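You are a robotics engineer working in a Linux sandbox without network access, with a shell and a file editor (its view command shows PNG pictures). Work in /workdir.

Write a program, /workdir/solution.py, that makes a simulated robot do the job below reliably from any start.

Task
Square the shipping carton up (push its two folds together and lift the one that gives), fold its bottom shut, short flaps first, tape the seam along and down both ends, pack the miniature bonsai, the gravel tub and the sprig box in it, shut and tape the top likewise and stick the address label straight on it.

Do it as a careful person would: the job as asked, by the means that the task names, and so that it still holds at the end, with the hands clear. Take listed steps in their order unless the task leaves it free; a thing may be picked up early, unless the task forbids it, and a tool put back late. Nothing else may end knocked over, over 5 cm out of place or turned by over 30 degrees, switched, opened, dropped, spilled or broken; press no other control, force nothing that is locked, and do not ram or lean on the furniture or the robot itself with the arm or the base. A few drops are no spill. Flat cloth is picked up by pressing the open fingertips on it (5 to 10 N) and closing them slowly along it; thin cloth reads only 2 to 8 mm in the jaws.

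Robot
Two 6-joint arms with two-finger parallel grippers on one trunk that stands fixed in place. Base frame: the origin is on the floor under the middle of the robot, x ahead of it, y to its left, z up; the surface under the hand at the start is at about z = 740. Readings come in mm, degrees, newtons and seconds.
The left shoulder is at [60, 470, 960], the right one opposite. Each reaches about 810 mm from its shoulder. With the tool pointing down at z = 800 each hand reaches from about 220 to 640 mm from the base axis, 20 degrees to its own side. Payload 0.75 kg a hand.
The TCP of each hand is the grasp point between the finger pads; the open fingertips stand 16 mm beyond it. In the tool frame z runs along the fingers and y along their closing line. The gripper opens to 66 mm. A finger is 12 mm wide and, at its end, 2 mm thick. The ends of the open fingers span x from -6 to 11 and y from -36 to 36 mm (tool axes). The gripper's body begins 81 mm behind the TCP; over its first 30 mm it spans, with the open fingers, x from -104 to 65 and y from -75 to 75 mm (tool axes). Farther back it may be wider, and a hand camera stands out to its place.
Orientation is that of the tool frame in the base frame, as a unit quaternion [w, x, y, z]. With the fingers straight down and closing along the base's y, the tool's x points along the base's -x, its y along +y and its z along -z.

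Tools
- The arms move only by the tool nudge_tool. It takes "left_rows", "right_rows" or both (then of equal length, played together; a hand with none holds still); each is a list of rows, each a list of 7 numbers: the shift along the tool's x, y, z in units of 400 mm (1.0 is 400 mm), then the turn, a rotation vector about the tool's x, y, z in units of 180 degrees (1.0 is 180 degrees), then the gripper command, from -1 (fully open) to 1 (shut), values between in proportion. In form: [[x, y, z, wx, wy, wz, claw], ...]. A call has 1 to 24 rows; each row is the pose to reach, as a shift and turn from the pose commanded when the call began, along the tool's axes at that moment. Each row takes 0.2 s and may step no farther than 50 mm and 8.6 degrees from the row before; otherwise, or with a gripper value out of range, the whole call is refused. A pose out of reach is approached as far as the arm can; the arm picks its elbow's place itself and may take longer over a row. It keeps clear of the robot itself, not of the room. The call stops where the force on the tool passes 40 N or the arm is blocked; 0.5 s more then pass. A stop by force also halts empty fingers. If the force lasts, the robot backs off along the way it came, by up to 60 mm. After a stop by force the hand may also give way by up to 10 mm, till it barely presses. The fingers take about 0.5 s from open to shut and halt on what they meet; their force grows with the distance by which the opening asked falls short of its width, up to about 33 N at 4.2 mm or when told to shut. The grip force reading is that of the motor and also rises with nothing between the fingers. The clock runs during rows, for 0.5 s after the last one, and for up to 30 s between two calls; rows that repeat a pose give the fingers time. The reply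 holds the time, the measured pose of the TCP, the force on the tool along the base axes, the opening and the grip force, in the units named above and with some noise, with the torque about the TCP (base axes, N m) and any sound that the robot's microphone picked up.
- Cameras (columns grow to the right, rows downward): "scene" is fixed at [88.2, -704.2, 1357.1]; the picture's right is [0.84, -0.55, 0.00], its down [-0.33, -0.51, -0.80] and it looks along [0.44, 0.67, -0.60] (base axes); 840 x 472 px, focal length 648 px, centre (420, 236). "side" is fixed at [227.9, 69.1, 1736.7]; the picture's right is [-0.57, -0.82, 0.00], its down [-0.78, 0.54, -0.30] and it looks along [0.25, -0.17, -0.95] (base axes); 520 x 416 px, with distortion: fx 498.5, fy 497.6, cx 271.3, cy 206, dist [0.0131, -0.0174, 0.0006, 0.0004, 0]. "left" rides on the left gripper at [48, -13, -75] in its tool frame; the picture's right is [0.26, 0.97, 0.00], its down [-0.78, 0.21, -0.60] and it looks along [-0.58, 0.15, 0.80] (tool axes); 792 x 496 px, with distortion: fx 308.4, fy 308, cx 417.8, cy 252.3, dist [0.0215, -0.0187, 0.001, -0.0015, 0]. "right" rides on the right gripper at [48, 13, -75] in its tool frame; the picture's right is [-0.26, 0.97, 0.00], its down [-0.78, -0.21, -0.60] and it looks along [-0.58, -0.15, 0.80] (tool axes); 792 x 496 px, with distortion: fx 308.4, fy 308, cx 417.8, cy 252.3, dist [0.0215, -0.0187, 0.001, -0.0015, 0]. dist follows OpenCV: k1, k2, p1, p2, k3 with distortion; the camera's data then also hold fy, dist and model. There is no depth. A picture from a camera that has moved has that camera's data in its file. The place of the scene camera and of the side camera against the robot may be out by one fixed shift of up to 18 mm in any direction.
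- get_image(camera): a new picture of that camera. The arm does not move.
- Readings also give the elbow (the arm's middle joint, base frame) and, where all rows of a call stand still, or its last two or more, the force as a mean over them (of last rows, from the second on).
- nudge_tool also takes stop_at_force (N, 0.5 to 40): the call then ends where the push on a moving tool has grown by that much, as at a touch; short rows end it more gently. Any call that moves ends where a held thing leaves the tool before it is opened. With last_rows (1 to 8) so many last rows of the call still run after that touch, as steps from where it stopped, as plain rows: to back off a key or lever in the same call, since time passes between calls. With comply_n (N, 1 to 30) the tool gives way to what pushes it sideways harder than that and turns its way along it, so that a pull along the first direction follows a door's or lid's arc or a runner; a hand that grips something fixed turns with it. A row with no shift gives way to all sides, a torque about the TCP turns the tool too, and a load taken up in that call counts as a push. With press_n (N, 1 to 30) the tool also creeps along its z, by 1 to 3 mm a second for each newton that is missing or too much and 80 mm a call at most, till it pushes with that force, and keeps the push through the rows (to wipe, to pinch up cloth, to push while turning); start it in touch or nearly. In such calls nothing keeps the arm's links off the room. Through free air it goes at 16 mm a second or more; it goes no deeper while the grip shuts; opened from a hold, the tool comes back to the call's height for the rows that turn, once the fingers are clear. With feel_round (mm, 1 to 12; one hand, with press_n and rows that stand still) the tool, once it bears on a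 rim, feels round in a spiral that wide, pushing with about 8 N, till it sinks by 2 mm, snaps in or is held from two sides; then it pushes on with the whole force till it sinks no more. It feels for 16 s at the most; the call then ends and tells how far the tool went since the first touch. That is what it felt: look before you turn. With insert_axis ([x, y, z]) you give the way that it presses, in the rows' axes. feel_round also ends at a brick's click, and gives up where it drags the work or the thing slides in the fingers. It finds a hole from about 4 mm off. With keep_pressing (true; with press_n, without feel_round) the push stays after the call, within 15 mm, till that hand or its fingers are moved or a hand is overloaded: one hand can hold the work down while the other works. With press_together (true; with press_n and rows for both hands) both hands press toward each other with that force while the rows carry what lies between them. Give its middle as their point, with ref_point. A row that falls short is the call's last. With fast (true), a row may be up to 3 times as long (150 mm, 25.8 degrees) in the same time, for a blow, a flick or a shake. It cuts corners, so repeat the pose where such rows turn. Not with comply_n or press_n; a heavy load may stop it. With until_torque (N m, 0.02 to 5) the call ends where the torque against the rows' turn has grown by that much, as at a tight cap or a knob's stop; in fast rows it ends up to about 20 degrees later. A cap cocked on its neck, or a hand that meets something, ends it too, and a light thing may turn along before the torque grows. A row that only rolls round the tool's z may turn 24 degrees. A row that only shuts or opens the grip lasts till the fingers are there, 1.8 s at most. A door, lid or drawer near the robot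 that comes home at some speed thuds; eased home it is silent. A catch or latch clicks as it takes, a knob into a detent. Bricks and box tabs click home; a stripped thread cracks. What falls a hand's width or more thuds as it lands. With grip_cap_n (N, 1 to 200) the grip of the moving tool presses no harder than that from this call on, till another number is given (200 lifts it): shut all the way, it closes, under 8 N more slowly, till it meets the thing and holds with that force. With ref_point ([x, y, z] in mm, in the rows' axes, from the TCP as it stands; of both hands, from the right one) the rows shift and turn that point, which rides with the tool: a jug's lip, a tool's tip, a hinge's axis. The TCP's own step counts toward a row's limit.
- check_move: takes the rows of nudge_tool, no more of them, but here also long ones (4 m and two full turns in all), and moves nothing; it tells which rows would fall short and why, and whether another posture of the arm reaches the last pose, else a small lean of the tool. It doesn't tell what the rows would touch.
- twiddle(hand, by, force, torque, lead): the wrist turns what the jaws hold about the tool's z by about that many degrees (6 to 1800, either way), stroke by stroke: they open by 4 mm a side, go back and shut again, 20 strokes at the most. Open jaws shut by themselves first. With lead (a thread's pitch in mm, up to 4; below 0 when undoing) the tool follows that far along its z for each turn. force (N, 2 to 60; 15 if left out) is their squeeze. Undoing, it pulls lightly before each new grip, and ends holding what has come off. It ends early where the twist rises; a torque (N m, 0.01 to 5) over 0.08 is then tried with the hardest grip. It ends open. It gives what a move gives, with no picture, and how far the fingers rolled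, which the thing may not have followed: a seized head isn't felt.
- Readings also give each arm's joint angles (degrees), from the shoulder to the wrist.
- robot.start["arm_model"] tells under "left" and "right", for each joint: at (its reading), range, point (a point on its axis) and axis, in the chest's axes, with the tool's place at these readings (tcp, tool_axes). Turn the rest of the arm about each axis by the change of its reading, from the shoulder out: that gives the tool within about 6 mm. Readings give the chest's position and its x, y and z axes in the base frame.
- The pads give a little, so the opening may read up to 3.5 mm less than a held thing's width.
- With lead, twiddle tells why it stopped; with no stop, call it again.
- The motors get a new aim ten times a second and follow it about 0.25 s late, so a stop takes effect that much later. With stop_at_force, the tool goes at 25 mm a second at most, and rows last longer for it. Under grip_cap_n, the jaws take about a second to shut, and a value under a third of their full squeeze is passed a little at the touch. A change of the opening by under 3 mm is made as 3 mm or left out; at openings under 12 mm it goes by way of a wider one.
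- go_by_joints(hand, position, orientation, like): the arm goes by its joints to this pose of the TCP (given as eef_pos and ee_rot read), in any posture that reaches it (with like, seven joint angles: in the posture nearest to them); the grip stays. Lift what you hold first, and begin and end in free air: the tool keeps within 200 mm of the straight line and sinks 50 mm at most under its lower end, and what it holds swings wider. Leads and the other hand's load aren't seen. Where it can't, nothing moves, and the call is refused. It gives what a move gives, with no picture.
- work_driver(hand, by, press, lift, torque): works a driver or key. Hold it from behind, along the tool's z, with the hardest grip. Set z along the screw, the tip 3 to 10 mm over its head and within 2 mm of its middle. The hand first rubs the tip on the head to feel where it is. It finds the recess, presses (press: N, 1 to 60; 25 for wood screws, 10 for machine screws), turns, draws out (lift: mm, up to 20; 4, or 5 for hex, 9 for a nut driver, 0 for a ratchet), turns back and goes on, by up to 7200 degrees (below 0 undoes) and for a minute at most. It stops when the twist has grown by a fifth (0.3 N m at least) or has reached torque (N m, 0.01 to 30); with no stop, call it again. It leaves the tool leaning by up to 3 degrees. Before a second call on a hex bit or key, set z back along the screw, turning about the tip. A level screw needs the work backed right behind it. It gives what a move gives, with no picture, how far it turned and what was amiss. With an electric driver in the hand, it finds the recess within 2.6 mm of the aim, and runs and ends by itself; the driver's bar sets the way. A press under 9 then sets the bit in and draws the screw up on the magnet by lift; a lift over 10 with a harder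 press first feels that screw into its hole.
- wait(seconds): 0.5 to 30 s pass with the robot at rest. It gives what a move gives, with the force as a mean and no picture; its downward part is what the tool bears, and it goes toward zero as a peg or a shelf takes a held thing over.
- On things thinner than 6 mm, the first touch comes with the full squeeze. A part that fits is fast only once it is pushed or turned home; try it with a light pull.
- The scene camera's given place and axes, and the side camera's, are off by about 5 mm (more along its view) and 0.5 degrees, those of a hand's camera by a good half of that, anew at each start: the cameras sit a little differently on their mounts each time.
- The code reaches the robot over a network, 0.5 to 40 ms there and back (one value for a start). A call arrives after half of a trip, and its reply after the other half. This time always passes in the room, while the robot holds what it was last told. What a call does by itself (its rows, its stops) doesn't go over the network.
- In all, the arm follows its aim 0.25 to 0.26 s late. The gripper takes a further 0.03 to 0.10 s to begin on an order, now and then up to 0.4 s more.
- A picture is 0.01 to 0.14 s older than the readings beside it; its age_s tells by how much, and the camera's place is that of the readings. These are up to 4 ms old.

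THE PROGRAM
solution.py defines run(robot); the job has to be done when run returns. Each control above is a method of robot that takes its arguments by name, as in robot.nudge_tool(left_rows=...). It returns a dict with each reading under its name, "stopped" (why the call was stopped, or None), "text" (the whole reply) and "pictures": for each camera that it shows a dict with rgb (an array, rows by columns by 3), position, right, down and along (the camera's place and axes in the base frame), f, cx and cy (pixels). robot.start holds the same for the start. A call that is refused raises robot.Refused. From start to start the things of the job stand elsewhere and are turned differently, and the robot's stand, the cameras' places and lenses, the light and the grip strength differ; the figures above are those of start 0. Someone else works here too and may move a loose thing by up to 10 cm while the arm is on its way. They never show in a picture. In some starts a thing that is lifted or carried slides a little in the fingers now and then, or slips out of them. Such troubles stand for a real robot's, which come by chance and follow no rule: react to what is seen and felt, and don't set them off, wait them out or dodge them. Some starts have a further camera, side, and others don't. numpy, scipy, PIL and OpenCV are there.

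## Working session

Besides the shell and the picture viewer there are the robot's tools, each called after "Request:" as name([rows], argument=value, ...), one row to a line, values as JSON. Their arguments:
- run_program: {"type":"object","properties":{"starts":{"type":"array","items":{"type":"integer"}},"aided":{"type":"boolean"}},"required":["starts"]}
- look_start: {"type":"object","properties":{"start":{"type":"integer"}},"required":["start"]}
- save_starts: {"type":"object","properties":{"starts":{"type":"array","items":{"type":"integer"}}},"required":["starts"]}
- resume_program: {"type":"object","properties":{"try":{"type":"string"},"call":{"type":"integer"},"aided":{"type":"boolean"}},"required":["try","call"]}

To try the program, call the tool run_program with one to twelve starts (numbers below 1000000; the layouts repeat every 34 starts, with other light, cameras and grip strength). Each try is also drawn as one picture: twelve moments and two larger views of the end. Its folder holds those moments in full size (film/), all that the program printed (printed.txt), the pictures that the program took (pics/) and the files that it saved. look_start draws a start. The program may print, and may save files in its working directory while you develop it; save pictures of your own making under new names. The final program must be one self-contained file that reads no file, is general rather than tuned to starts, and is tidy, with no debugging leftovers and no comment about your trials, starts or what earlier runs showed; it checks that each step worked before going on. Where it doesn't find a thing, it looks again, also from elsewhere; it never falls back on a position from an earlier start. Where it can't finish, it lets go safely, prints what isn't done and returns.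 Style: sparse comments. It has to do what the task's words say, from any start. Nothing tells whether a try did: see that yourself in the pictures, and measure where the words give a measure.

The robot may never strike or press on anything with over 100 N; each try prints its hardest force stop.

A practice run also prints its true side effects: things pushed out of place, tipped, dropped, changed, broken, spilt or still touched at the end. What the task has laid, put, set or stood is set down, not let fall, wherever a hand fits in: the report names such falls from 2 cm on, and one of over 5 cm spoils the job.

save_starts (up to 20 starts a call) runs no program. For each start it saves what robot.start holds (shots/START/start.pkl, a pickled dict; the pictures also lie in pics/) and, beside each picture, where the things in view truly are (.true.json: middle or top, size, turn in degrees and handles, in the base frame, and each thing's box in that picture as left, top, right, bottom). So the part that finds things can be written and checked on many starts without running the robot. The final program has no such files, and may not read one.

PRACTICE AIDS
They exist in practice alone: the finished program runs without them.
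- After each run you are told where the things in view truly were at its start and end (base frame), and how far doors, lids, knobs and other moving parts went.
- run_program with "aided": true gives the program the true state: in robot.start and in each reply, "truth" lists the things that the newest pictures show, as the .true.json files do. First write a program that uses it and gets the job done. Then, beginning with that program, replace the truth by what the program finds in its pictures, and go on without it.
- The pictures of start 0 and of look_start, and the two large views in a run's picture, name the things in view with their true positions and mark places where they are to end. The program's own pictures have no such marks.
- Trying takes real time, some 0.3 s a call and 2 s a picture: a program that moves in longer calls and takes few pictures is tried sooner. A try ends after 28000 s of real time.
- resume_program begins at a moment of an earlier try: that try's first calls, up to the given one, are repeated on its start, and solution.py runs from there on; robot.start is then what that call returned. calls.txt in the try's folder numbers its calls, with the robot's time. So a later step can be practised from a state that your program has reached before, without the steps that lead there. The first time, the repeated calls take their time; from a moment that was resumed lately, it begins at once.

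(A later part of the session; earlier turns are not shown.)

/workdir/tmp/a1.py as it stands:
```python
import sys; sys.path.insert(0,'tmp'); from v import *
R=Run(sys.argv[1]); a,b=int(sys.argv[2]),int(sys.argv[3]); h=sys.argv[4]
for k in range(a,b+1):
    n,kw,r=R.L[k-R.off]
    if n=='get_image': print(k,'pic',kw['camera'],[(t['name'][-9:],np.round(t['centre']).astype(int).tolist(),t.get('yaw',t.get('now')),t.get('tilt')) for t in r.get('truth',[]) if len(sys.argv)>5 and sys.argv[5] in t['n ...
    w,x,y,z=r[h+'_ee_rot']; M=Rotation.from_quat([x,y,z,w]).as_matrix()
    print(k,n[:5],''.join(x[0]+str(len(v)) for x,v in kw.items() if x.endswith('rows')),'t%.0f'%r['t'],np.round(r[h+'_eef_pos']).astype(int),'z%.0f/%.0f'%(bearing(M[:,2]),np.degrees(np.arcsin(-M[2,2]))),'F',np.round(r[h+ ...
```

View /workdir/tmp/m.png

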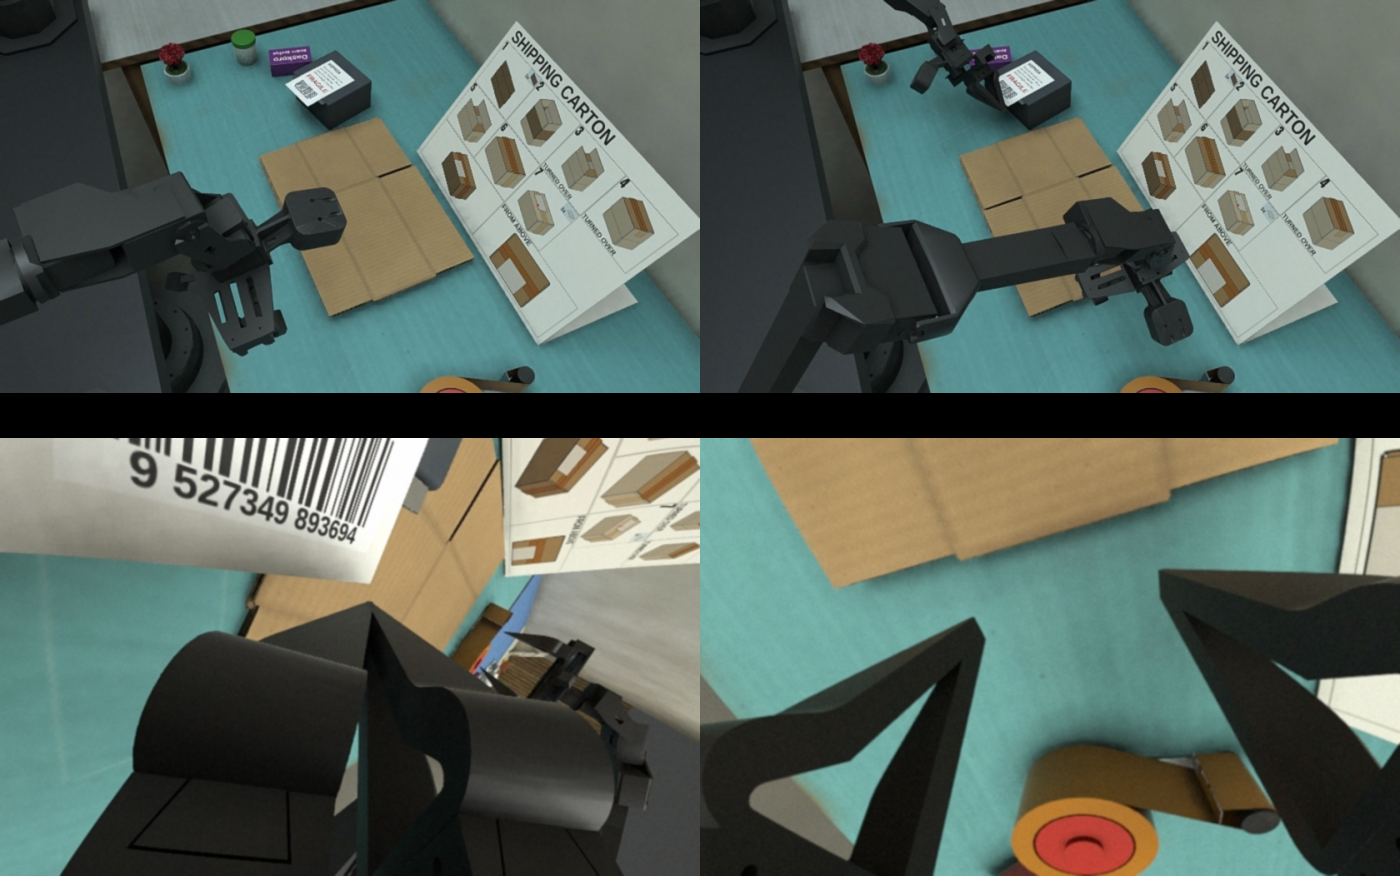

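```bash
cd /workdir; cat tmp/cover.py | head -30; cat dev/hook.py | head -80
```

```text
exec(open('/workdir/dev/off.py').read())
import io
class Un(pickle.Unpickler):
    def persistent_load(s,n): return globals().get(n)
def snap(run,step): return Un(io.BytesIO(pickle.load(open(rundir(run)+'/state.pkl','rb'))[step][1])).load()
rng=np.random.default_rng(int(sys.argv[1])); ok=n=0; t0=time.time()
for run in sys.argv[2:]:
  for k in range(30):
    rig=snap(run,7); rig.things.pop('tape gun',None)
    while True:
        name=GUNS[rng.integers(2)]; t=rng.random(); place=np.r_[rig.gun_home[:2]*(1-t)+np.array([620,-440])*t+rng.normal(size=2)*65,rng.uniform(-180,180)]
        pts=corners(THINGS[name].parts)@rz(place[2]).T+spot(place)
        if min(block_gap(th,pts).min() for th in rig.things.values())>0: break
    log=[]; first=(name,place.round()); res='loop'
    for _ in range(10):
        note(rig,name,place); rating,style=gun_move(place).best(rig,rig.carton,2)
        if name=='tape gun' and rating>0 and style[0]<=55: res='ok'; break
        try: path,hold,goal=righting(rig,name,place)
        except Trouble: res='STUCK'; break
        del rig.things[name]; log.append('tow' if hold is press_on_roll else 'slide' if hold is close_on_handle else 'roll'); place=goal
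        if log[-1]=='roll': name='tape gun'
    n+=1; ok+=res=='ok'
    if res!='ok' or len(log)>4: print(run,first,rig.gun_home.round(),log,res,place.round())
print(ok,n,time.time()-t0)

# ---- dev hooks ----
import sys,pickle,io,base64,traceback
class Log:
    def __init__(s,robot): s.r=robot; s.start=dict(robot.start,pictures={h:dict(position=[0,0,0],right=[1,0,0],down=[0,1,0],along=[0,0,1]) for h in HANDS}) if STATE else robot.start; s.Refused=robot.Refused; s.log=[('start',{},robot.start)]; s.truth={}; s.take(robot.start)
    def take(s,r):
        if 'truth' in r: s.now={t['name'].replace('shipping carton ','').replace('shipping ',''):t for t in r['truth']}; s.truth.update(s.now)
    def __getattr__(s,n):
        def f(**kw):
            r=getattr(s.r,n)(**kw); s.take(r); s.log.append((n,kw,dict(r,pictures={c:dict(p,rgb=cv2.imencode('.jpg',p['rgb'],[1,96])[1]) for c,p in r.get('pictures',{}).items()}))); return r
        return f
    now={}
class Pk(pickle.Pickler):
    def persistent_id(s,o):
        if isinstance(o,type) and o.__module__==Rig.__module__: return o.__name__
        if isinstance(o,Log): return 'ROBOT'
class Un(pickle.Unpickler):
    def persistent_load(s,n): return globals()[n]
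SNAP={}; ROBOT=None; RIG=None
def ncall(): return OFFSET+len(ROBOT.log)-1
def fmt(x):
    if isinstance(x,Carton): return '<%.0f,%.0f,%.1f s%.1f%s %s>'%(x.x,x.y,x.head,x.shear,'L'*x.lying+'B'*x.closed_below,fmt(np.array([x.left,x.right,x.front,x.back])))
    if isinstance(x,dict): return ' '.join(f'{k}={fmt(v)}' for k,v in x.items())
    if isinstance(x,(np.ndarray,list,tuple)): return ','.join(fmt(v) for v in x)
    if isinstance(x,(float,np.floating)): return ('%.1f'%x).replace('-0.0','0').replace('.0','') if abs(x)<20 else '%.0f'%x
    return str(x)
def DBG(*a): print(ncall(),*map(fmt,a))
def DBG_TRACE(): print(*[l.strip().split(', ')[-1][3:]+':'+l.split('line ')[1].split(',')[0] for l in traceback.format_exc().split('\n') if l.strip().startswith('File')][1:])
def TRUE(name='carton'):
    T=ROBOT.now
    if name!='carton':
        t=next((t for n,t in T.items() if name in n and 'feeder' not in n),None); return '|T '+(fmt(t['centre'])+' y%.0f t%s'%(t['yaw'],t.get('tilt')) if t else '-')
    c=T.get('carton'); k=T.get('back wall'); o='|T '
    if c: o+=fmt((np.array(c['centre'][:2])+k['centre'][:2])/2 if k and c['centre'][2]>760 else c['centre'][:2])+' y%.0f t%s '%(c['yaw'],c['tilt'])
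    return o+' '.join(''.join(w[0] if w!='back' else 'k' for w in n.split()[:2])+'%.0f'%T[n]['now'] for n in sorted(T) if 'now' in T[n] and abs(T[n]['now'])>=1 and n not in('back wall','right wall') and('wall' in n or 'flap' in n) and not(n.split()[1]=='bottom' and 'left top flap' in T and RIG.carton and RIG.carton.closed_below))
def MISS(*hands): return ' '.join(h[0]+':'+fmt(RIG[h].miss) for h in hands or HANDS)
def DBG_SKIP(rig,number):
    global RIG; RIG=rig
    if number<FIRST: return True
    if number==FIRST and STATE:
        vars(rig).update(vars(Un(io.BytesIO(base64.b64decode(STATE))).load()))
    f=io.BytesIO(); Pk(f).dump(rig); SNAP[number]=(ncall(),f.getvalue())
    if number>LAST: raise SystemExit
    print(f'== {number} {STEPS[number][0]} #{ncall()}')
real_run=run
def run(robot):
    global ROBOT
    old=sys.stdout; sys.stdout=open('out.txt','w'); ROBOT=Log(robot)
    try:
        real_run(ROBOT); f=io.BytesIO(); Pk(f).dump(RIG); SNAP.setdefault(len(STEPS),(ncall(),f.getvalue()))
    except SystemExit: pass
    except Exception: print(traceback.format_exc(limit=-3))
    finally:
        n,kw,r=ROBOT.log[0]; ROBOT.log[0]=(n,kw,dict(r,pictures={c:dict(p,rgb=cv2.imencode('.jpg',p['rgb'],[1,96])[1]) for c,p in r.get('pictures',{}).items()}))
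        pickle.dump(ROBOT.log,open('log.pkl','wb')); pickle.dump(SNAP,open('state.pkl','wb')); print('end',ncall(),ROBOT.log[-1][2].get('t')); sys.stdout.close(); sys.stdout=old
def DBG_LOOK(*a,cam='scene',of=None,inside=None): ROBOT.get_image(camera=cam); DBG(*a,MISS(),INSIDE(inside) if inside else TRUE(of or 'carton'))
def INSIDE(name):
    T=ROBOT.truth; t=next((t for n,t in T.items() if name in n and 'feeder' not in n),None); c,k=T['carton'],T['back wall']; mid=(np.array(c['centre'])+k['centre'])/2; d=RIG.carton.head+wrap(c['yaw']-RIG.carton.head,180)
    return '|uvz '+fmt((np.array(t['centre'])-mid)@rz(d))+' y%.0f t%s'%(wrap(t['yaw']-d,90),t.get('tilt'))+('' if any(name in n for n in ROBOT.now) else ' OLD')
```

```bash
cd /workdir && cat src/i_tape.py | sed -n 1,75p; cat bd; cat bx
```

```text
#: Taping
ROLLER=np.array([144,-50,0.])
GUN_GRIP=np.array([-42,-17,2,46,0,0.])
GUN_BALLS=np.array([(-130,-17,0,20),(-90,-17,0,20),(41,10,0,62),(100,-20,0,35),(140,-40,0,32)],float)
GUN_FLEX=4.9
ON_TOP=Carton.TOP+12
ON_END=125.5
def tool_on_gun(grip):
    """The tool's pose in the gun's axes, from the grip's position, pitch, roll and yaw."""
    return grip[:3],rz(grip[5])@rx(grip[4])@orient(0,grip[3],180)
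def gun_at(pose,grip): (p,R),(q,Q)=pose,tool_on_gun(grip); return p-R@Q.T@q,R@Q.T
def gun_pose(carton,grip,u,z,swing,v=0.):
    """The tool's pose with the roller at a point and the gun swung about the roller's axis."""
    ahead,side=carton.d*cos(swing)-UP*sin(swing),carton.d*sin(swing)+UP*cos(swing); G=np.stack([ahead,side,cross(ahead,side)],1); p,R=tool_on_gun(grip)
    return carton.at(u,v,z)+G@(p-ROLLER),G@R
def stroke_path(carton,grip): return [gun_pose(carton,grip,*key) for key in((150,92,118),(142,12,141),(103,ON_TOP,124),(-10,ON_TOP,90),(-104,ON_TOP,54),(-134,ON_TOP+5,33),(-126,10,32))]
def stroke_move(pitch): return Move('right',lambda carton,_:stroke_path(carton,np.r_[GUN_GRIP[:3],pitch,0,0]),skip=('tape gun',))
STROKE_MOVES=[stroke_move(33),stroke_move(48)]
def gun_grasp(place,style,up=0.):
    p,R=tool_on_gun(np.array([-42,-17,2,*style,0]))
    return spot(place,29+up)+rz(place[2])@p,rz(place[2])@R
def gun_move(place):
    styles=sorted(product(range(45,86,5),(0,-6,6,-12,12,-18,18)),key=lambda style:2*abs(style[0]-51)+abs(style[1]))
    return Move('right',lambda _,style:[gun_grasp(place,style,up) for up in(80,0,150)],styles,50,GUNS,3)
def gun_style(rig,place): return gun_move(place).best(rig,rig.carton,2)[1]
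def close_on_handle(rig,pose,force=200):
    rig.move('right',*above(pose,35)); rig.settle('right'); rig.move('right',*pose,step=12); rig.settle('right'); rig.grip(['right'],0,5+4*(force<30),force); DBG('opening',rig['right'].opening)
    if not 10<rig['right'].opening<30: rig.grip(['right'],50); raise Trouble('the tape gun was missed')
def hold_gun(rig,grip):
    p,R=tool_on_gun(grip); rig.gun=grip; rig['right'].hold('tape gun',np.c_[(GUN_BALLS[:,:3]-p)@R,GUN_BALLS[:,3]])
def see_grip(rig):
    """Sees how the gun sits in the fingers, which give under its weight and under a push."""
    pose=rig['right'].pose; parts=[(kind,prism-UP*29) for kind,prism in THINGS['tape gun'].parts]; view,=rig.look('right'); view.balls=view.balls[:0]
    grip,share,_=fit([view],lambda grip:placed(parts,*gun_at(pose,grip)),rig.gun*[1,1,1,1,0,1],(3,2,2,8,.3,4),(60,40,20,10,5,4),4.)
    if share<.35: raise Trouble('the tape gun does not sit in the hand')
    hold_gun(rig,grip)
def take_gun(rig):
    place,style=close_in(rig,'right','tape gun',lambda place:gun_style(rig,place),lambda place,style:gun_move(place).path(None,style),50); DBG('gun',place,style,TRUE('tape gun'))
    close_on_handle(rig,gun_grasp(place,style)); hold_gun(rig,np.r_[GUN_GRIP[:3],style[0]-6,0,0]); del rig.things['tape gun']
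    if rig.gun_home is None or not rig.gun_out and norm((place-rig.gun_home)[:2])>35: rig.gun_home=place
    rig.gun_out=True; rig['right'].exert(UP*3); rig.move('right',*gun_grasp(place,style,90),step=12); see_grip(rig); DBG('grip',rig.gun); rig.move('right',*gun_grasp(place,style,150),step=15)
def put_gun(rig):
    """Lays the tape gun down where it was taken from, unless it lies there."""
    right=rig['right']; place=rig.gun_home
    if not rig.gun_out: return
    if not right.held: take_gun(rig)
    style=gun_style(rig,place); rig.travel('right',gun_grasp(place,style,150),None,[gun_grasp(place,style)]); right.exert(UP*3); rig.move('right',*gun_grasp(place,style,30),step=15); rig.settle('right')
    right.exert(); rig.move('right',*gun_grasp(place,style,-2),step=8); right.hold(None); rig.grip(['right'],46); note(rig,'tape gun',place); rig.move('right',*gun_grasp(place,style,80))
    if not locate(rig,rig.look('right','scene'),'tape gun',place): find(rig,'tape gun',('right',))
    off=rig.places['tape gun']-place; DBG('gun back',off,TRUE('tape gun'))
    if norm(off[:2])>28 or abs(off[2])>15: raise Trouble('the tape gun is not back in its place')
    rig.gun_out=False
def handle_pose(name,place,x,style): return spot(place,28)+rz(place[2])@[x,17 if name=='overturned gun' else -17,0],orient(place[2],*style)
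def skimming(poses): return [above(poses[0],80),*poses,above(poses[-1],80)]
def slide_move(name,place,way):
    shares=np.linspace(0,1,int(max(norm(way[:2])/15,abs(way[2])/6))+2)
    return Move('right',lambda _,style:skimming([handle_pose(name,place+way*t,-68,style) for t in shares]),list(product((90,75,105,62,118),(180,0))),50,GUNS,99)
def tow_move(_,place,way):
    """Fingertips pressed on the roll draw the gun along."""
    hub=spot(place,58)+rz(place[2])@[37,5,0]; head=bearing(hub-shoulder('right')); shares=np.linspace(0,1,int(norm(way)/10)+2)
    return Move('right',lambda _,style:skimming([by_tip(hub+way*t,orient(head,*style)) for t in shares]),list(product((70,55,85,40),(0,180))),50,GUNS,99)
def press_on_roll(rig,pose):
    rig.move('right',*above(pose,12)); rig.settle('right'); rig['right'].exert(-UP*7); rig.move('right',*pose,step=5)
def roll_move(place):
    """Raises the handle's end until the gun hangs in line with the fingers, rolls it half round and lowers it."""
    def path(_,style):
        pitch,roll,way=style; p,R=handle_pose('overturned gun',place,-128,(pitch,roll))
        arc=[p+272*(level(place[2])*(1-cos(angle))+UP*sin(angle)) for angle in np.linspace(0,pitch,16)]
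        return skimming([*((point,R) for point in arc),*((arc[-1]+UP*12,R@rz(way*turn)) for turn in range(0,181,12)),*((point,R@rz(180)) for point in arc[::-1])])
    return Move('right',path,list(product((62,70,55),(180,0),(1,-1))),50,GUNS,99)
def workable(rig,name,place):
    """Whether a gun lying there can be rolled over or, if it is the right way up, be taken for taping."""
    rating,style=(gun_move if name=='tape gun' else roll_move)(place).best(rig,rig.carton,2)
    return rating>0 and(name!='tape gun' or style[0]<=55)
#!/usr/bin/env python3
# bd [last step] [run first-step]   builds the dev solution
import sys,glob,pickle,base64,os
os.chdir('/workdir'); a=sys.argv[1:]; last=int(a[0]) if a else 99; st=''; off=first=0
if len(a)>1:
    d=sorted(glob.glob(f'runs/{a[1]}*'))[0]; first=int(a[2]); off,raw=pickle.load(open(d+'/state.pkl','rb'))[first]; st=base64.b64encode(raw).decode(); print('resume',os.path.basename(d),'call',off)
src=''.join(open(x).read() for x in sorted(glob.glob('src/[a-y]_*.py')))+f'\nSTATE={st!r}; OFFSET={off}; FIRST={first}; LAST={last}\n'+open('dev/hook.py').read()
compile(src,'solution.py','exec'); open('solution.py','w').write(src)
#!/usr/bin/env python3
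# bx run snapshot-step call file   builds a solution that runs experiment(rig) from file, resumed at any call
import sys,glob,pickle,base64,os
os.chdir('/workdir'); run,first,call,f=sys.argv[1:]; d=sorted(glob.glob(f'runs/{run}*'))[0]; _,raw=pickle.load(open(d+'/state.pkl','rb'))[int(first)]
src=''.join(open(x).read() for x in sorted(glob.glob('src/[a-y]_*.py')))+f'\nSTATE={base64.b64encode(raw).decode()!r}; OFFSET={call}; FIRST={first}; LAST=99\n'+open('dev/hook.py').read()+open(f).read()+'''
old_skip=DBG_SKIP
def DBG_SKIP(rig,number):
    if old_skip(rig,number): return True
    if number==FIRST:
        for arm in rig.arms.values(): arm.update(ROBOT.start); arm.forget(); arm.hold(None); arm.gap=arm.opening
        if not experiment(rig): raise SystemExit
'''
compile(src,'solution.py','exec'); open('solution.py','w').write(src)
```

```bash
cd /workdir && grep -n -E "^def (by_tip|orient|expect|rest|within_reach|pinch|track)|def toward|def at\(|def but" -A3 src/*.py | cut -c1-260 | head -70; cat src/l_label.py; cat src/y_run.py
```

```text
src/a_kin.py:44:def orient(head,down,roll=0.):
src/a_kin.py-45-    """Tool orientation; at roll 0 the fingers close level and the camera is underneath."""
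src/a_kin.py-46-    return rz(head)@ry(down)@FLANGE_TO_TOOL@rz(roll)
src/a_kin.py:47:def by_tip(point,R): return point-R[:,2]*TIP,R
src/a_kin.py-48-def shoulder(hand): return np.array([60,-470.*SIDE[hand],960])
src/a_kin.py-49-def chain(hand,q):
src/a_kin.py-50-    """TCP, tool axes, and a point on and the direction of each joint axis."""
--
src/b_rig.py:43:    def toward(self,p,R=None,step=40.): return list(takewhile(self.reaches,self.line(p,R,step=step))) or[self.aim]
src/b_rig.py-44-    def commands(self,path):
src/b_rig.py-45-        """Poses to ask for so that the tool truly follows the path and exerts its wrench."""
src/b_rig.py-46-        q=moved=self.q; out=[]
--
src/c_see.py:179:    def but(self,**changes): other=copy(self); vars(other).update(changes); return other
src/c_see.py:180:    def toward(self,goal,t): return self.but(**{key:getattr(self,key)*(1-t)+getattr(goal,key)*t for key in('x','y','head','shear')})
src/c_see.py-181-    @property
src/c_see.py-182-    def d(self): return level(self.head)
src/c_see.py-183-    @property
--
src/c_see.py:187:    def at(self,u,v,z):
src/c_see.py-188-        """A point from the standing carton's middle, or from the table under the lying carton's lower wall."""
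src/c_see.py-189-        return np.array([self.x,self.y,TABLE if self.lying else self.mid[2]])+self.d*u+self.v*v+UP*z
src/c_see.py-190-    def wall(self,name):
--
src/d_find.py:79:def rest(rig,hand): rig.travel(hand,(np.array([330,-420.*SIDE[hand],1030]),orient(0,80)))
src/d_find.py-80-def find(rig,name,hands=HANDS):
src/d_find.py-81-    """Looks for a thing where it was, then from other sides and over the rest of the table."""
src/d_find.py-82-    near=rig.places.get(name); views=[]
--
src/d_find.py:87:def expect(rig,carton): rig.carton=carton; rig.things['carton']=carton.block()
src/d_find.py:88:def track(rig,hands=HANDS,loose=(),place=25,shear=3):
src/d_find.py-89-    """Fits the carton to new pictures. If doubt is left, the given hands look from elsewhere."""
src/d_find.py-90-    guess=rig.carton; views=rig.look('scene',*HANDS); hands=[hand for hand in hands if not rig[hand].held]
src/d_find.py-91-    for attempt in range(5):
--
src/g_flaps.py:29:def pinch(rig,hands):
src/g_flaps.py-30-    rig.grip(hands,0); DBG('pinch',[rig[hand].opening for hand in hands])
src/g_flaps.py-31-    for hand in hands: rig[hand].held='carton'
src/g_flaps.py-32-    if min(rig[hand].opening for hand in hands)<1: raise Trouble('a flap was missed')
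--
src/g_flaps.py:39:        def at(angle,up): return {hand:ledge_pose(carton,hand,roll,angle,up) for hand,roll in zip(HANDS,rolls)}
src/g_flaps.py-40-        rig.move_both(at(0,6)); rig.settle(*HANDS)
src/g_flaps.py-41-        for angle in(0,8,16,26,40,60): rig.move_both(at(angle,-5 if angle else -2),4)
src/g_flaps.py-42-        DBG_LOOK('edge'); rig.play({hand:[at(*step)[hand] for step in((50,4),(40,4),(30,4),(20,4),(10,40))] for hand in HANDS})
--
src/g_flaps.py:60:def pinch_flap(rig,name,goal=None):
src/g_flaps.py-61-    """Pinches the end of a long flap and, given a goal, carries the carton there. Returns the hand's roll."""
src/g_flaps.py-62-    goal=goal and goal.but(shear=rig.carton.shear); carton,roll=approach(rig,crease_move(name,goal)); angle=getattr(carton,name)
src/g_flaps.py-63-    rig.move('left',*crease_pose(carton,name,roll,angle,50)); rig.settle('left'); rig.move('left',*crease_pose(carton,name,roll,angle),step=15); rig.settle('left'); pinch(rig,['left'])
--
src/g_flaps.py:71:def within_reach(rig,moves,place):
src/g_flaps.py-72-    """Brings the carton to its place if it has come to stand where the moves cannot be made."""
src/g_flaps.py-73-    if can_make(rig,moves): return
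src/g_flaps.py-74-    goal=place(rig)
--
src/h_square.py:48:    def at(hand,inward,up): return pry_pose(carton,hand,styles[hand=='right'],inward,up+floor[hand])
src/h_square.py-49-    def height(hand): p,R=rig[hand].pose; return (p+low_tip(R))[2]-TABLE-floor[hand]
src/h_square.py-50-    rig.move_both({h:at(h,0,12) for h in HANDS},25); rig.settle(*HANDS); rig.move_both({h:at(h,0,-7) for h in HANDS},5)
src/h_square.py-51-    floor={h:height(h) for h in HANDS}; DBG('floor',floor,MISS())

#: Labelling
LABEL_V=-22.
def peel_pose(place,roll,back=0.,up=0.):
    """The left hand at the label's free end, one finger under it."""
    return by_tip(spot(place,75+up)-level(place[2]+90)*(44+back),orient(place[2]+90,20,roll))
def peeling(place,roll): return [peel_pose(place,roll,*at) for at in((60,0),(0,0),(10,8),(25,25),(45,45),(70,70),(100,110))]
def lay_pose(carton,roll,height,back=0.):
    """The left hand on the arc that lays the hanging label down, far end first."""
    return by_tip(carton.at(55-np.sqrt(101**2-min(height,54)**2)-back,LABEL_V,carton.TOP+height),orient(carton.head,20,roll))
def dab_pose(carton,roll,u,up=0.): return by_tip(carton.at(u,LABEL_V,carton.TOP+2+up),orient(carton.head+180,72,roll))
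LABEL_MOVES=[Move('left',lambda carton,roll:[lay_pose(carton,roll,*at) for at in((110,0),(6,0),(9,60))],(-90,)),
 Move('right',lambda carton,roll:[dab_pose(carton,roll,*at) for at in((100,75),(48,0),(-48,0))],(0,180),30)]
def peel_label(rig):
    place,_=close_in(rig,'left','label',lambda place:-90,peeling,36); DBG(place,TRUE('label')); rig.move('left',*peel_pose(place,-90,28),step=12); rig.settle('left'); rig.move('left',*peel_pose(place,-90),step=8); rig.settle('left'); rig.grip(['left'],0)
    rig['left'].hold('label',(0,0,50,45),(0,20,90,45)); DBG_LOOK('grip',of='label',cam='left')
    for pose in peeling(place,-90)[2:]: rig.move('left',*pose,step=5)
    DBG_LOOK('peeled',of='label',cam='left')
def holds_label(rig):
    """Whether the label is seen to hang from the left hand's fingers."""
    p,R=rig['left'].pose; way=orient(bearing(R[:,2]),35)[:,2]
    points=np.array([[p+R[:,2]*TIP+way*ahead+R[:,0]*across for ahead in range(15,76,5)] for across in range(-28,29,4)])
    votes,known=np.sum([view.votes('white',points) for view in rig.look('right','scene')],(0,2,3)); DBG('hanging',votes,known)
    return votes>-.4*known
def dab(rig,roll,u):
    carton,right=rig.carton,rig['right']; right.exert(); rig.move('right',*dab_pose(carton,roll,u,14)); rig.settle('right',tolerance=2,tries=1)
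    right.exert(-UP*5); rig.move('right',*dab_pose(carton,roll,u),step=5)
def stick_label(rig):
    """Lays the label on the carton with the left hand and presses it on with the right."""
    left=rig['left']
    if rig.label_laid: _,other=approach(rig,LABEL_MOVES[1])
    else:
        if not left.held: within_reach(rig,LABEL_MOVES,taping_place); peel_label(rig)
        carton,roll,other=approach(rig,*LABEL_MOVES); DBG_LOOK('over',inside='label',cam='right')
        if not holds_label(rig): left.hold(None); raise Trouble('the label is not in the hand')
        rig.move('left',*lay_pose(carton,roll,68)); rig.settle('left')
        for height in(50,35,20,6): rig.move('left',*lay_pose(carton,roll,height),step=4); rig.settle('left',tries=1)
        dab(rig,other,46); rig.label_laid=True; left.hold(None); rig.withdraw(right=UP*14); dab(rig,other,5)
        rig.move('left',*lay_pose(carton,roll,9),12); rig.grip(['left'],12); rig.move('left',*lay_pose(carton,roll,9,60),step=5); rig.move('left',*lay_pose(carton,roll,80,110))
    for u in(-25,-48): rig.withdraw(right=UP*14); dab(rig,other,u)
    rig.withdraw(right=UP*90); check_label(rig)
def check_label(rig):
    carton=rig.carton; views=look_at(rig,'right',carton.at(0,LABEL_V,carton.TOP),distances=(240,300)); carton=track(rig)
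    def label(x): return placed([('white',brick((-58,-38.3,0),(58,38.3,.5)))],carton.at(x[0],x[1],carton.TOP),rz(carton.head+x[2]))
    (u,v,askew),share,_=fit(views+rig.look('scene'),label,(0,LABEL_V,0),(20,20,10),(40,20,10,5,4)); DBG('label',u,v,askew,share*100,INSIDE('label'))
    if share<.5 or abs(askew)>8: raise Trouble('the label is not seen to lie straight on the carton')

#: The job
def taping_place(rig):
    carrying=[cage_move(hand,start=rig.carton) for hand in HANDS] if rig.carton.front>70 else[carry_move(rig.carton)]
    later=LABEL_MOVES if rig.carton.closed_below else[cage_move(hand,goal=UPRIGHT) for hand in HANDS]
    return station(rig,[*carrying,HOLD_MOVE,*STROKE_MOVES,*later],rig.carton.but(x=380,y=-175,head=-50,shear=90),range(345,466,15),range(-210,-104,15),range(-65,-34,5))
def fold_flaps(rig):
    """Folds the short flaps in, then the long ones, and brings the carton to where it is taped."""
    if rig.carton.back<BENT:
        if not rig.carton.closed_below and abs(rig.carton.shear-90)>8: square(rig)
        within_reach(rig,FLAP_MOVES,packing_place if rig.carton.closed_below else shear_bench); fold_short_flaps(rig); crease(rig,'back')
        rig['right'].hold(None); rig.withdraw(right=UP*60+rig.carton.d*25); rest(rig,'right'); expect(rig,rig.carton.but(right=85)); track(rig)
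    if rig.carton.front<BENT: crease(rig,'front',taping_place(rig))
def tape(rig):
    fold_flaps(rig); within_reach(rig,(HOLD_MOVE,*STROKE_MOVES),taping_place); hold_shut(rig)
    if min(move.best(rig,rig.carton)[0] for move in STROKE_MOVES)<-7: raise Trouble('the carton has slid out of reach')
    take_gun(rig); lay_tape(rig)
def finish(rig):
    for hand in HANDS: rest(rig,hand)
def let_go(rig):
    """Frees the hands from the carton, draws them clear and puts back what they hold."""
    top=max(origin[2]+(centres+halves)[:,2].max() for name,(origin,_,centres,halves) in rig.things.items() if name!='leaflet')
    for hand,arm in rig.arms.items():
        arm.exert(); arm.goal=None
        if arm.held=='carton': arm.hold(None)
    for hand in HANDS:
        with suppress(Trouble): rig[hand].held or rig.grip([hand],max(rig[hand].gap,46))
    for shift in(lambda arm:UP*12-arm.pose[1][:,2]*45*(not arm.held),lambda arm:UP*np.clip(top+70-arm.pose[0][2],0,250)):
        for hand,arm in rig.arms.items():
            with suppress(Trouble): rig.withdraw(**{hand:shift(arm)})
    for hand,arm in rig.arms.items():
        with suppress(Trouble):
            if arm.held in ITEMS: put_back(rig,hand)
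            if arm.held=='tape gun': put_gun(rig)
            rest(rig,hand)
def recover(rig):
    """After a failed step: clears the hands, then looks at the carton and for whatever has slipped out."""
    let_go(rig)
    if rig.carton is None: return
    review(rig)
    for name in FIRST_SEEN:
        if name in rig.things or name in rig.packed or name in(arm.held for arm in rig.arms.values()) or name in GUNS and GUNS[1] in rig.things: continue
        if name in ITEMS and rig.carton.closed_below and is_packed(rig,name): rig.packed.append(name)
        else: find(rig,name)
    if rig.gun_out and not rig['right'].held: right_gun(rig); rest(rig,'right')
STEPS=(('find the things',survey),('make room for the carton',make_room),('open the carton',open_tube),('stand it up',stand_up),('square it',square),
 ('fold the bottom flaps',fold_flaps),('tape the bottom',tape),('put the tape gun back',put_gun),('turn the carton over',turn_over),('spread the top flaps',splay),('pack the items',pack_all),
 ('fold the top flaps',fold_flaps),('tape the top',tape),('put the tape gun back again',put_gun),('stick the label on',stick_label),('move the hands clear',finish))
ATTEMPTS=5
def run(robot):
    rig=Rig(robot)
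    for number,(name,step) in enumerate(STEPS):
        if DBG_SKIP(rig,number): continue
        for attempt in range(ATTEMPTS):
            try:
                if attempt: recover(rig)
                step(rig); break
            except Exception as trouble: print(f'Trouble in the step "{name}": {trouble}'); DBG_TRACE()
        else:
            with suppress(Exception): let_go(rig)
            print('Not done:',', '.join(name for name,_ in STEPS[number:-1])); return
    print('The carton is packed, taped and labelled.')
```

```bash
cd /workdir && ./out 103_start44 '.' 220 | sed -n '/== 14/,$p' | head -50
```

```text
== 14 stick the label on #1084
1088 640,111,-65 |T 647,114,815 y-65 t0
1100 grip l:4.2,-5.5,31 r:1.7,-2.3,0.9 |T 647,114,815 y-65 t0
1106 peeled l:-0.4,-0.3,-15.7 r:1.8,-2.6,1.8 |T 647,114,815 y-65 t0
1113 track 3 <375,-169,-49.0 s90.5B 90,90,90,90> 91 0.4 |T 381,-168 y-48 t90 kt90 ft90 lt90 lw89 rt90
1114 over l:0.8,-0.2,1.8 r:0.2,-0.5,0.2 |uvz -32,387,18 y-17 t0
1116 hanging -195 201
Trouble in the step "stick the label on": the label is not in the hand
stick_label:1370
1138 review <374,-170,-48.5 s90.3B 95,95,82,90> 93 |T 381,-168 y-48 t90 kt90 ft90 lt90 lw89 rt90
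1143 641,113,-64 |T 647,114,815 y-65 t0
1153 grip l:3.5,-4.8,30 r:-1.4,-0.4,0.3 |T 647,114,815 y-65 t0
1159 peeled l:1,0.6,-13 r:-1.7,-0.8,0.1 |T 647,114,815 y-65 t0
1165 track 3 <375,-169,-49.3 s90.7B 90,90,90,90> 90 0.4 |T 381,-168 y-48 t90 kt90 ft90 lt90 lw89 rt90
1166 over l:0.6,-1,0.9 r:0.1,0.5,-0.8 |uvz -32,387,18 y-17 t0
1168 hanging -190 198
Trouble in the step "stick the label on": the label is not in the hand
stick_label:1370
1190 review <374,-170,-48.5 s90.4B 95,95,82,90> 94 |T 381,-168 y-48 t90 kt90 ft90 lt90 lw89 rt90
1194 640,110,-65 |T 647,114,815 y-65 t0
1206 grip l:4,-5.4,28 r:-0.6,-0.2,-1.6 |T 647,114,815 y-65 t0
1212 peeled l:2.1,1.8,-13 r:-0.8,-0.5,-1.6 |T 647,114,815 y-65 t0
1217 track 3 <375,-170,-48.7 s90.9B 90,90,90,90> 91 0.3 |T 381,-168 y-48 t90 kt90 ft90 lt90 lw89 rt90
1218 over l:-1.7,0.4,-1.1 r:-0.4,-1,1.5 |uvz -32,387,18 y-17 t0
1220 hanging -200 209
Trouble in the step "stick the label on": the label is not in the hand
stick_label:1370
1242 review <374,-170,-48.5 s90.6B 95,95,95,90> 91 |T 381,-168 y-48 t90 kt90 ft90 lt90 lw89 rt90
1246 640,111,-65 |T 647,114,815 y-65 t0
1258 grip l:3.9,-4.9,30 r:-0.6,-0.6,-2.1 |T 647,114,815 y-65 t0
1264 peeled l:2.2,0.8,-12 r:-0.7,-0.6,-2 |T 647,114,815 y-65 t0
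1269 track 3 <375,-170,-48.8 s90.9B 90,90,90,90> 92 0.4 |T 381,-168 y-48 t90 kt90 ft90 lt90 lw89 rt90
1270 over l:-0.9,-0.3,-1.1 r:0.7,-0.6,0.1 |uvz -32,387,18 y-17 t0
1272 hanging -199 206
Trouble in the step "stick the label on": the label is not in the hand
stick_label:1370
1294 review <374,-170,-48.6 s90.6B 95,95,95,90> 93 |T 381,-168 y-48 t90 kt90 ft90 lt90 lw89 rt90
1299 640,112,-64 |T 647,114,815 y-65 t0
1311 grip l:4.5,-5,31 r:0.2,0,-0.7 |T 647,114,815 y-65 t0
1317 peeled l:1.6,1,-11.6 r:0.1,-0.3,-0.7 |T 647,114,815 y-65 t0
1323 track 3 <375,-171,-48.8 s91.3B 90,90,90,90> 96 0.3 |T 381,-168 y-48 t90 kt90 ft90 lt90 lw89 rt90
1324 over l:0.5,-0.4,1.1 r:0.8,-0.3,0.1 |uvz -32,387,18 y-17 t0
1326 hanging -191 198
Trouble in the step "stick the label on": the label is not in the hand
stick_label:1370
Not done: stick the label on
end 1335 1646.3
```

```bash
cd /workdir && python3 tmp/v.py 103_start44 1084 1106; python3 tmp/a1.py 103_start44 1084 1106 left | cut -c1-220; ls runs/103_start44/film
```

```text
1084s 1087l 1088s 1100l 1106l
1084 pic scene []
1085 nudge l18 t1247 [520 287 972] z49/52 F [-4  3  0] o36  
1086 nudge l17 t1250 [532  55 822] z24/20 F [-5  6  2] o36  
1087 pic left []
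1088 pic scene []
1089 nudge l3 t1252 [562  66 830] z24/20 F [-5  6  4] o36  
1090 nudge l1 t1252 [563  65 831] z24/19 F [-4  6  2] o36  
1091 nudge l1 t1253 [562  68 823] z24/19 F [ 3 -4  0] o36  
1092 nudge l1 t1254 [563  67 828] z24/19 F [-4  5  0] o36  
1093 nudge l1 t1255 [564  67 832] z24/19 F [-4  6  3] o36  
1094 nudge l4 t1256 [592  76 853] z23/19 F [-5  6  2] o36  
1095 nudge l1 t1257 [593  76 855] z23/19 F [-5  8  2] o36  
1096 nudge l1 t1257 [590  76 850] z23/19 F [ 2 -2  0] o36  
1097 nudge l1 t1258 [591  75 855] z23/19 F [-4  6  2] o36  
1098 nudge l1 t1259 [591  75 849] z23/19 F [ 2 -4  0] o36  
1099 nudge l4 t1260 [592  74 854] z23/18 F [-2  2  1] o0  
1100 pic left []
1101 nudge l3 t1261 [580  74 838] z24/19 F [ 3 -2  0] o0  
1102 nudge l5 t1263 [564  70 832] z24/20 F [ 5 -8 -4] o0  
1103 nudge l6 t1264 [547  62 851] z24/20 F [ 6 -7 -4] o0  
1104 nudge l8 t1266 [526  51 876] z24/20 F [ 4 -7 -3] o0  
1105 nudge l10 t1269 [497  37 917] z24/19 F [ 1 -2 -3] o0  
1106 pic left []
00_0s.png
01_345s.png
02_634s.png
03_815s.png
04_919s.png
05_1104s.png
06_1242s.png
07_1342s.png
08_1428s.png
09_1474s.png
10_1559s.png
11_1646s.png
```

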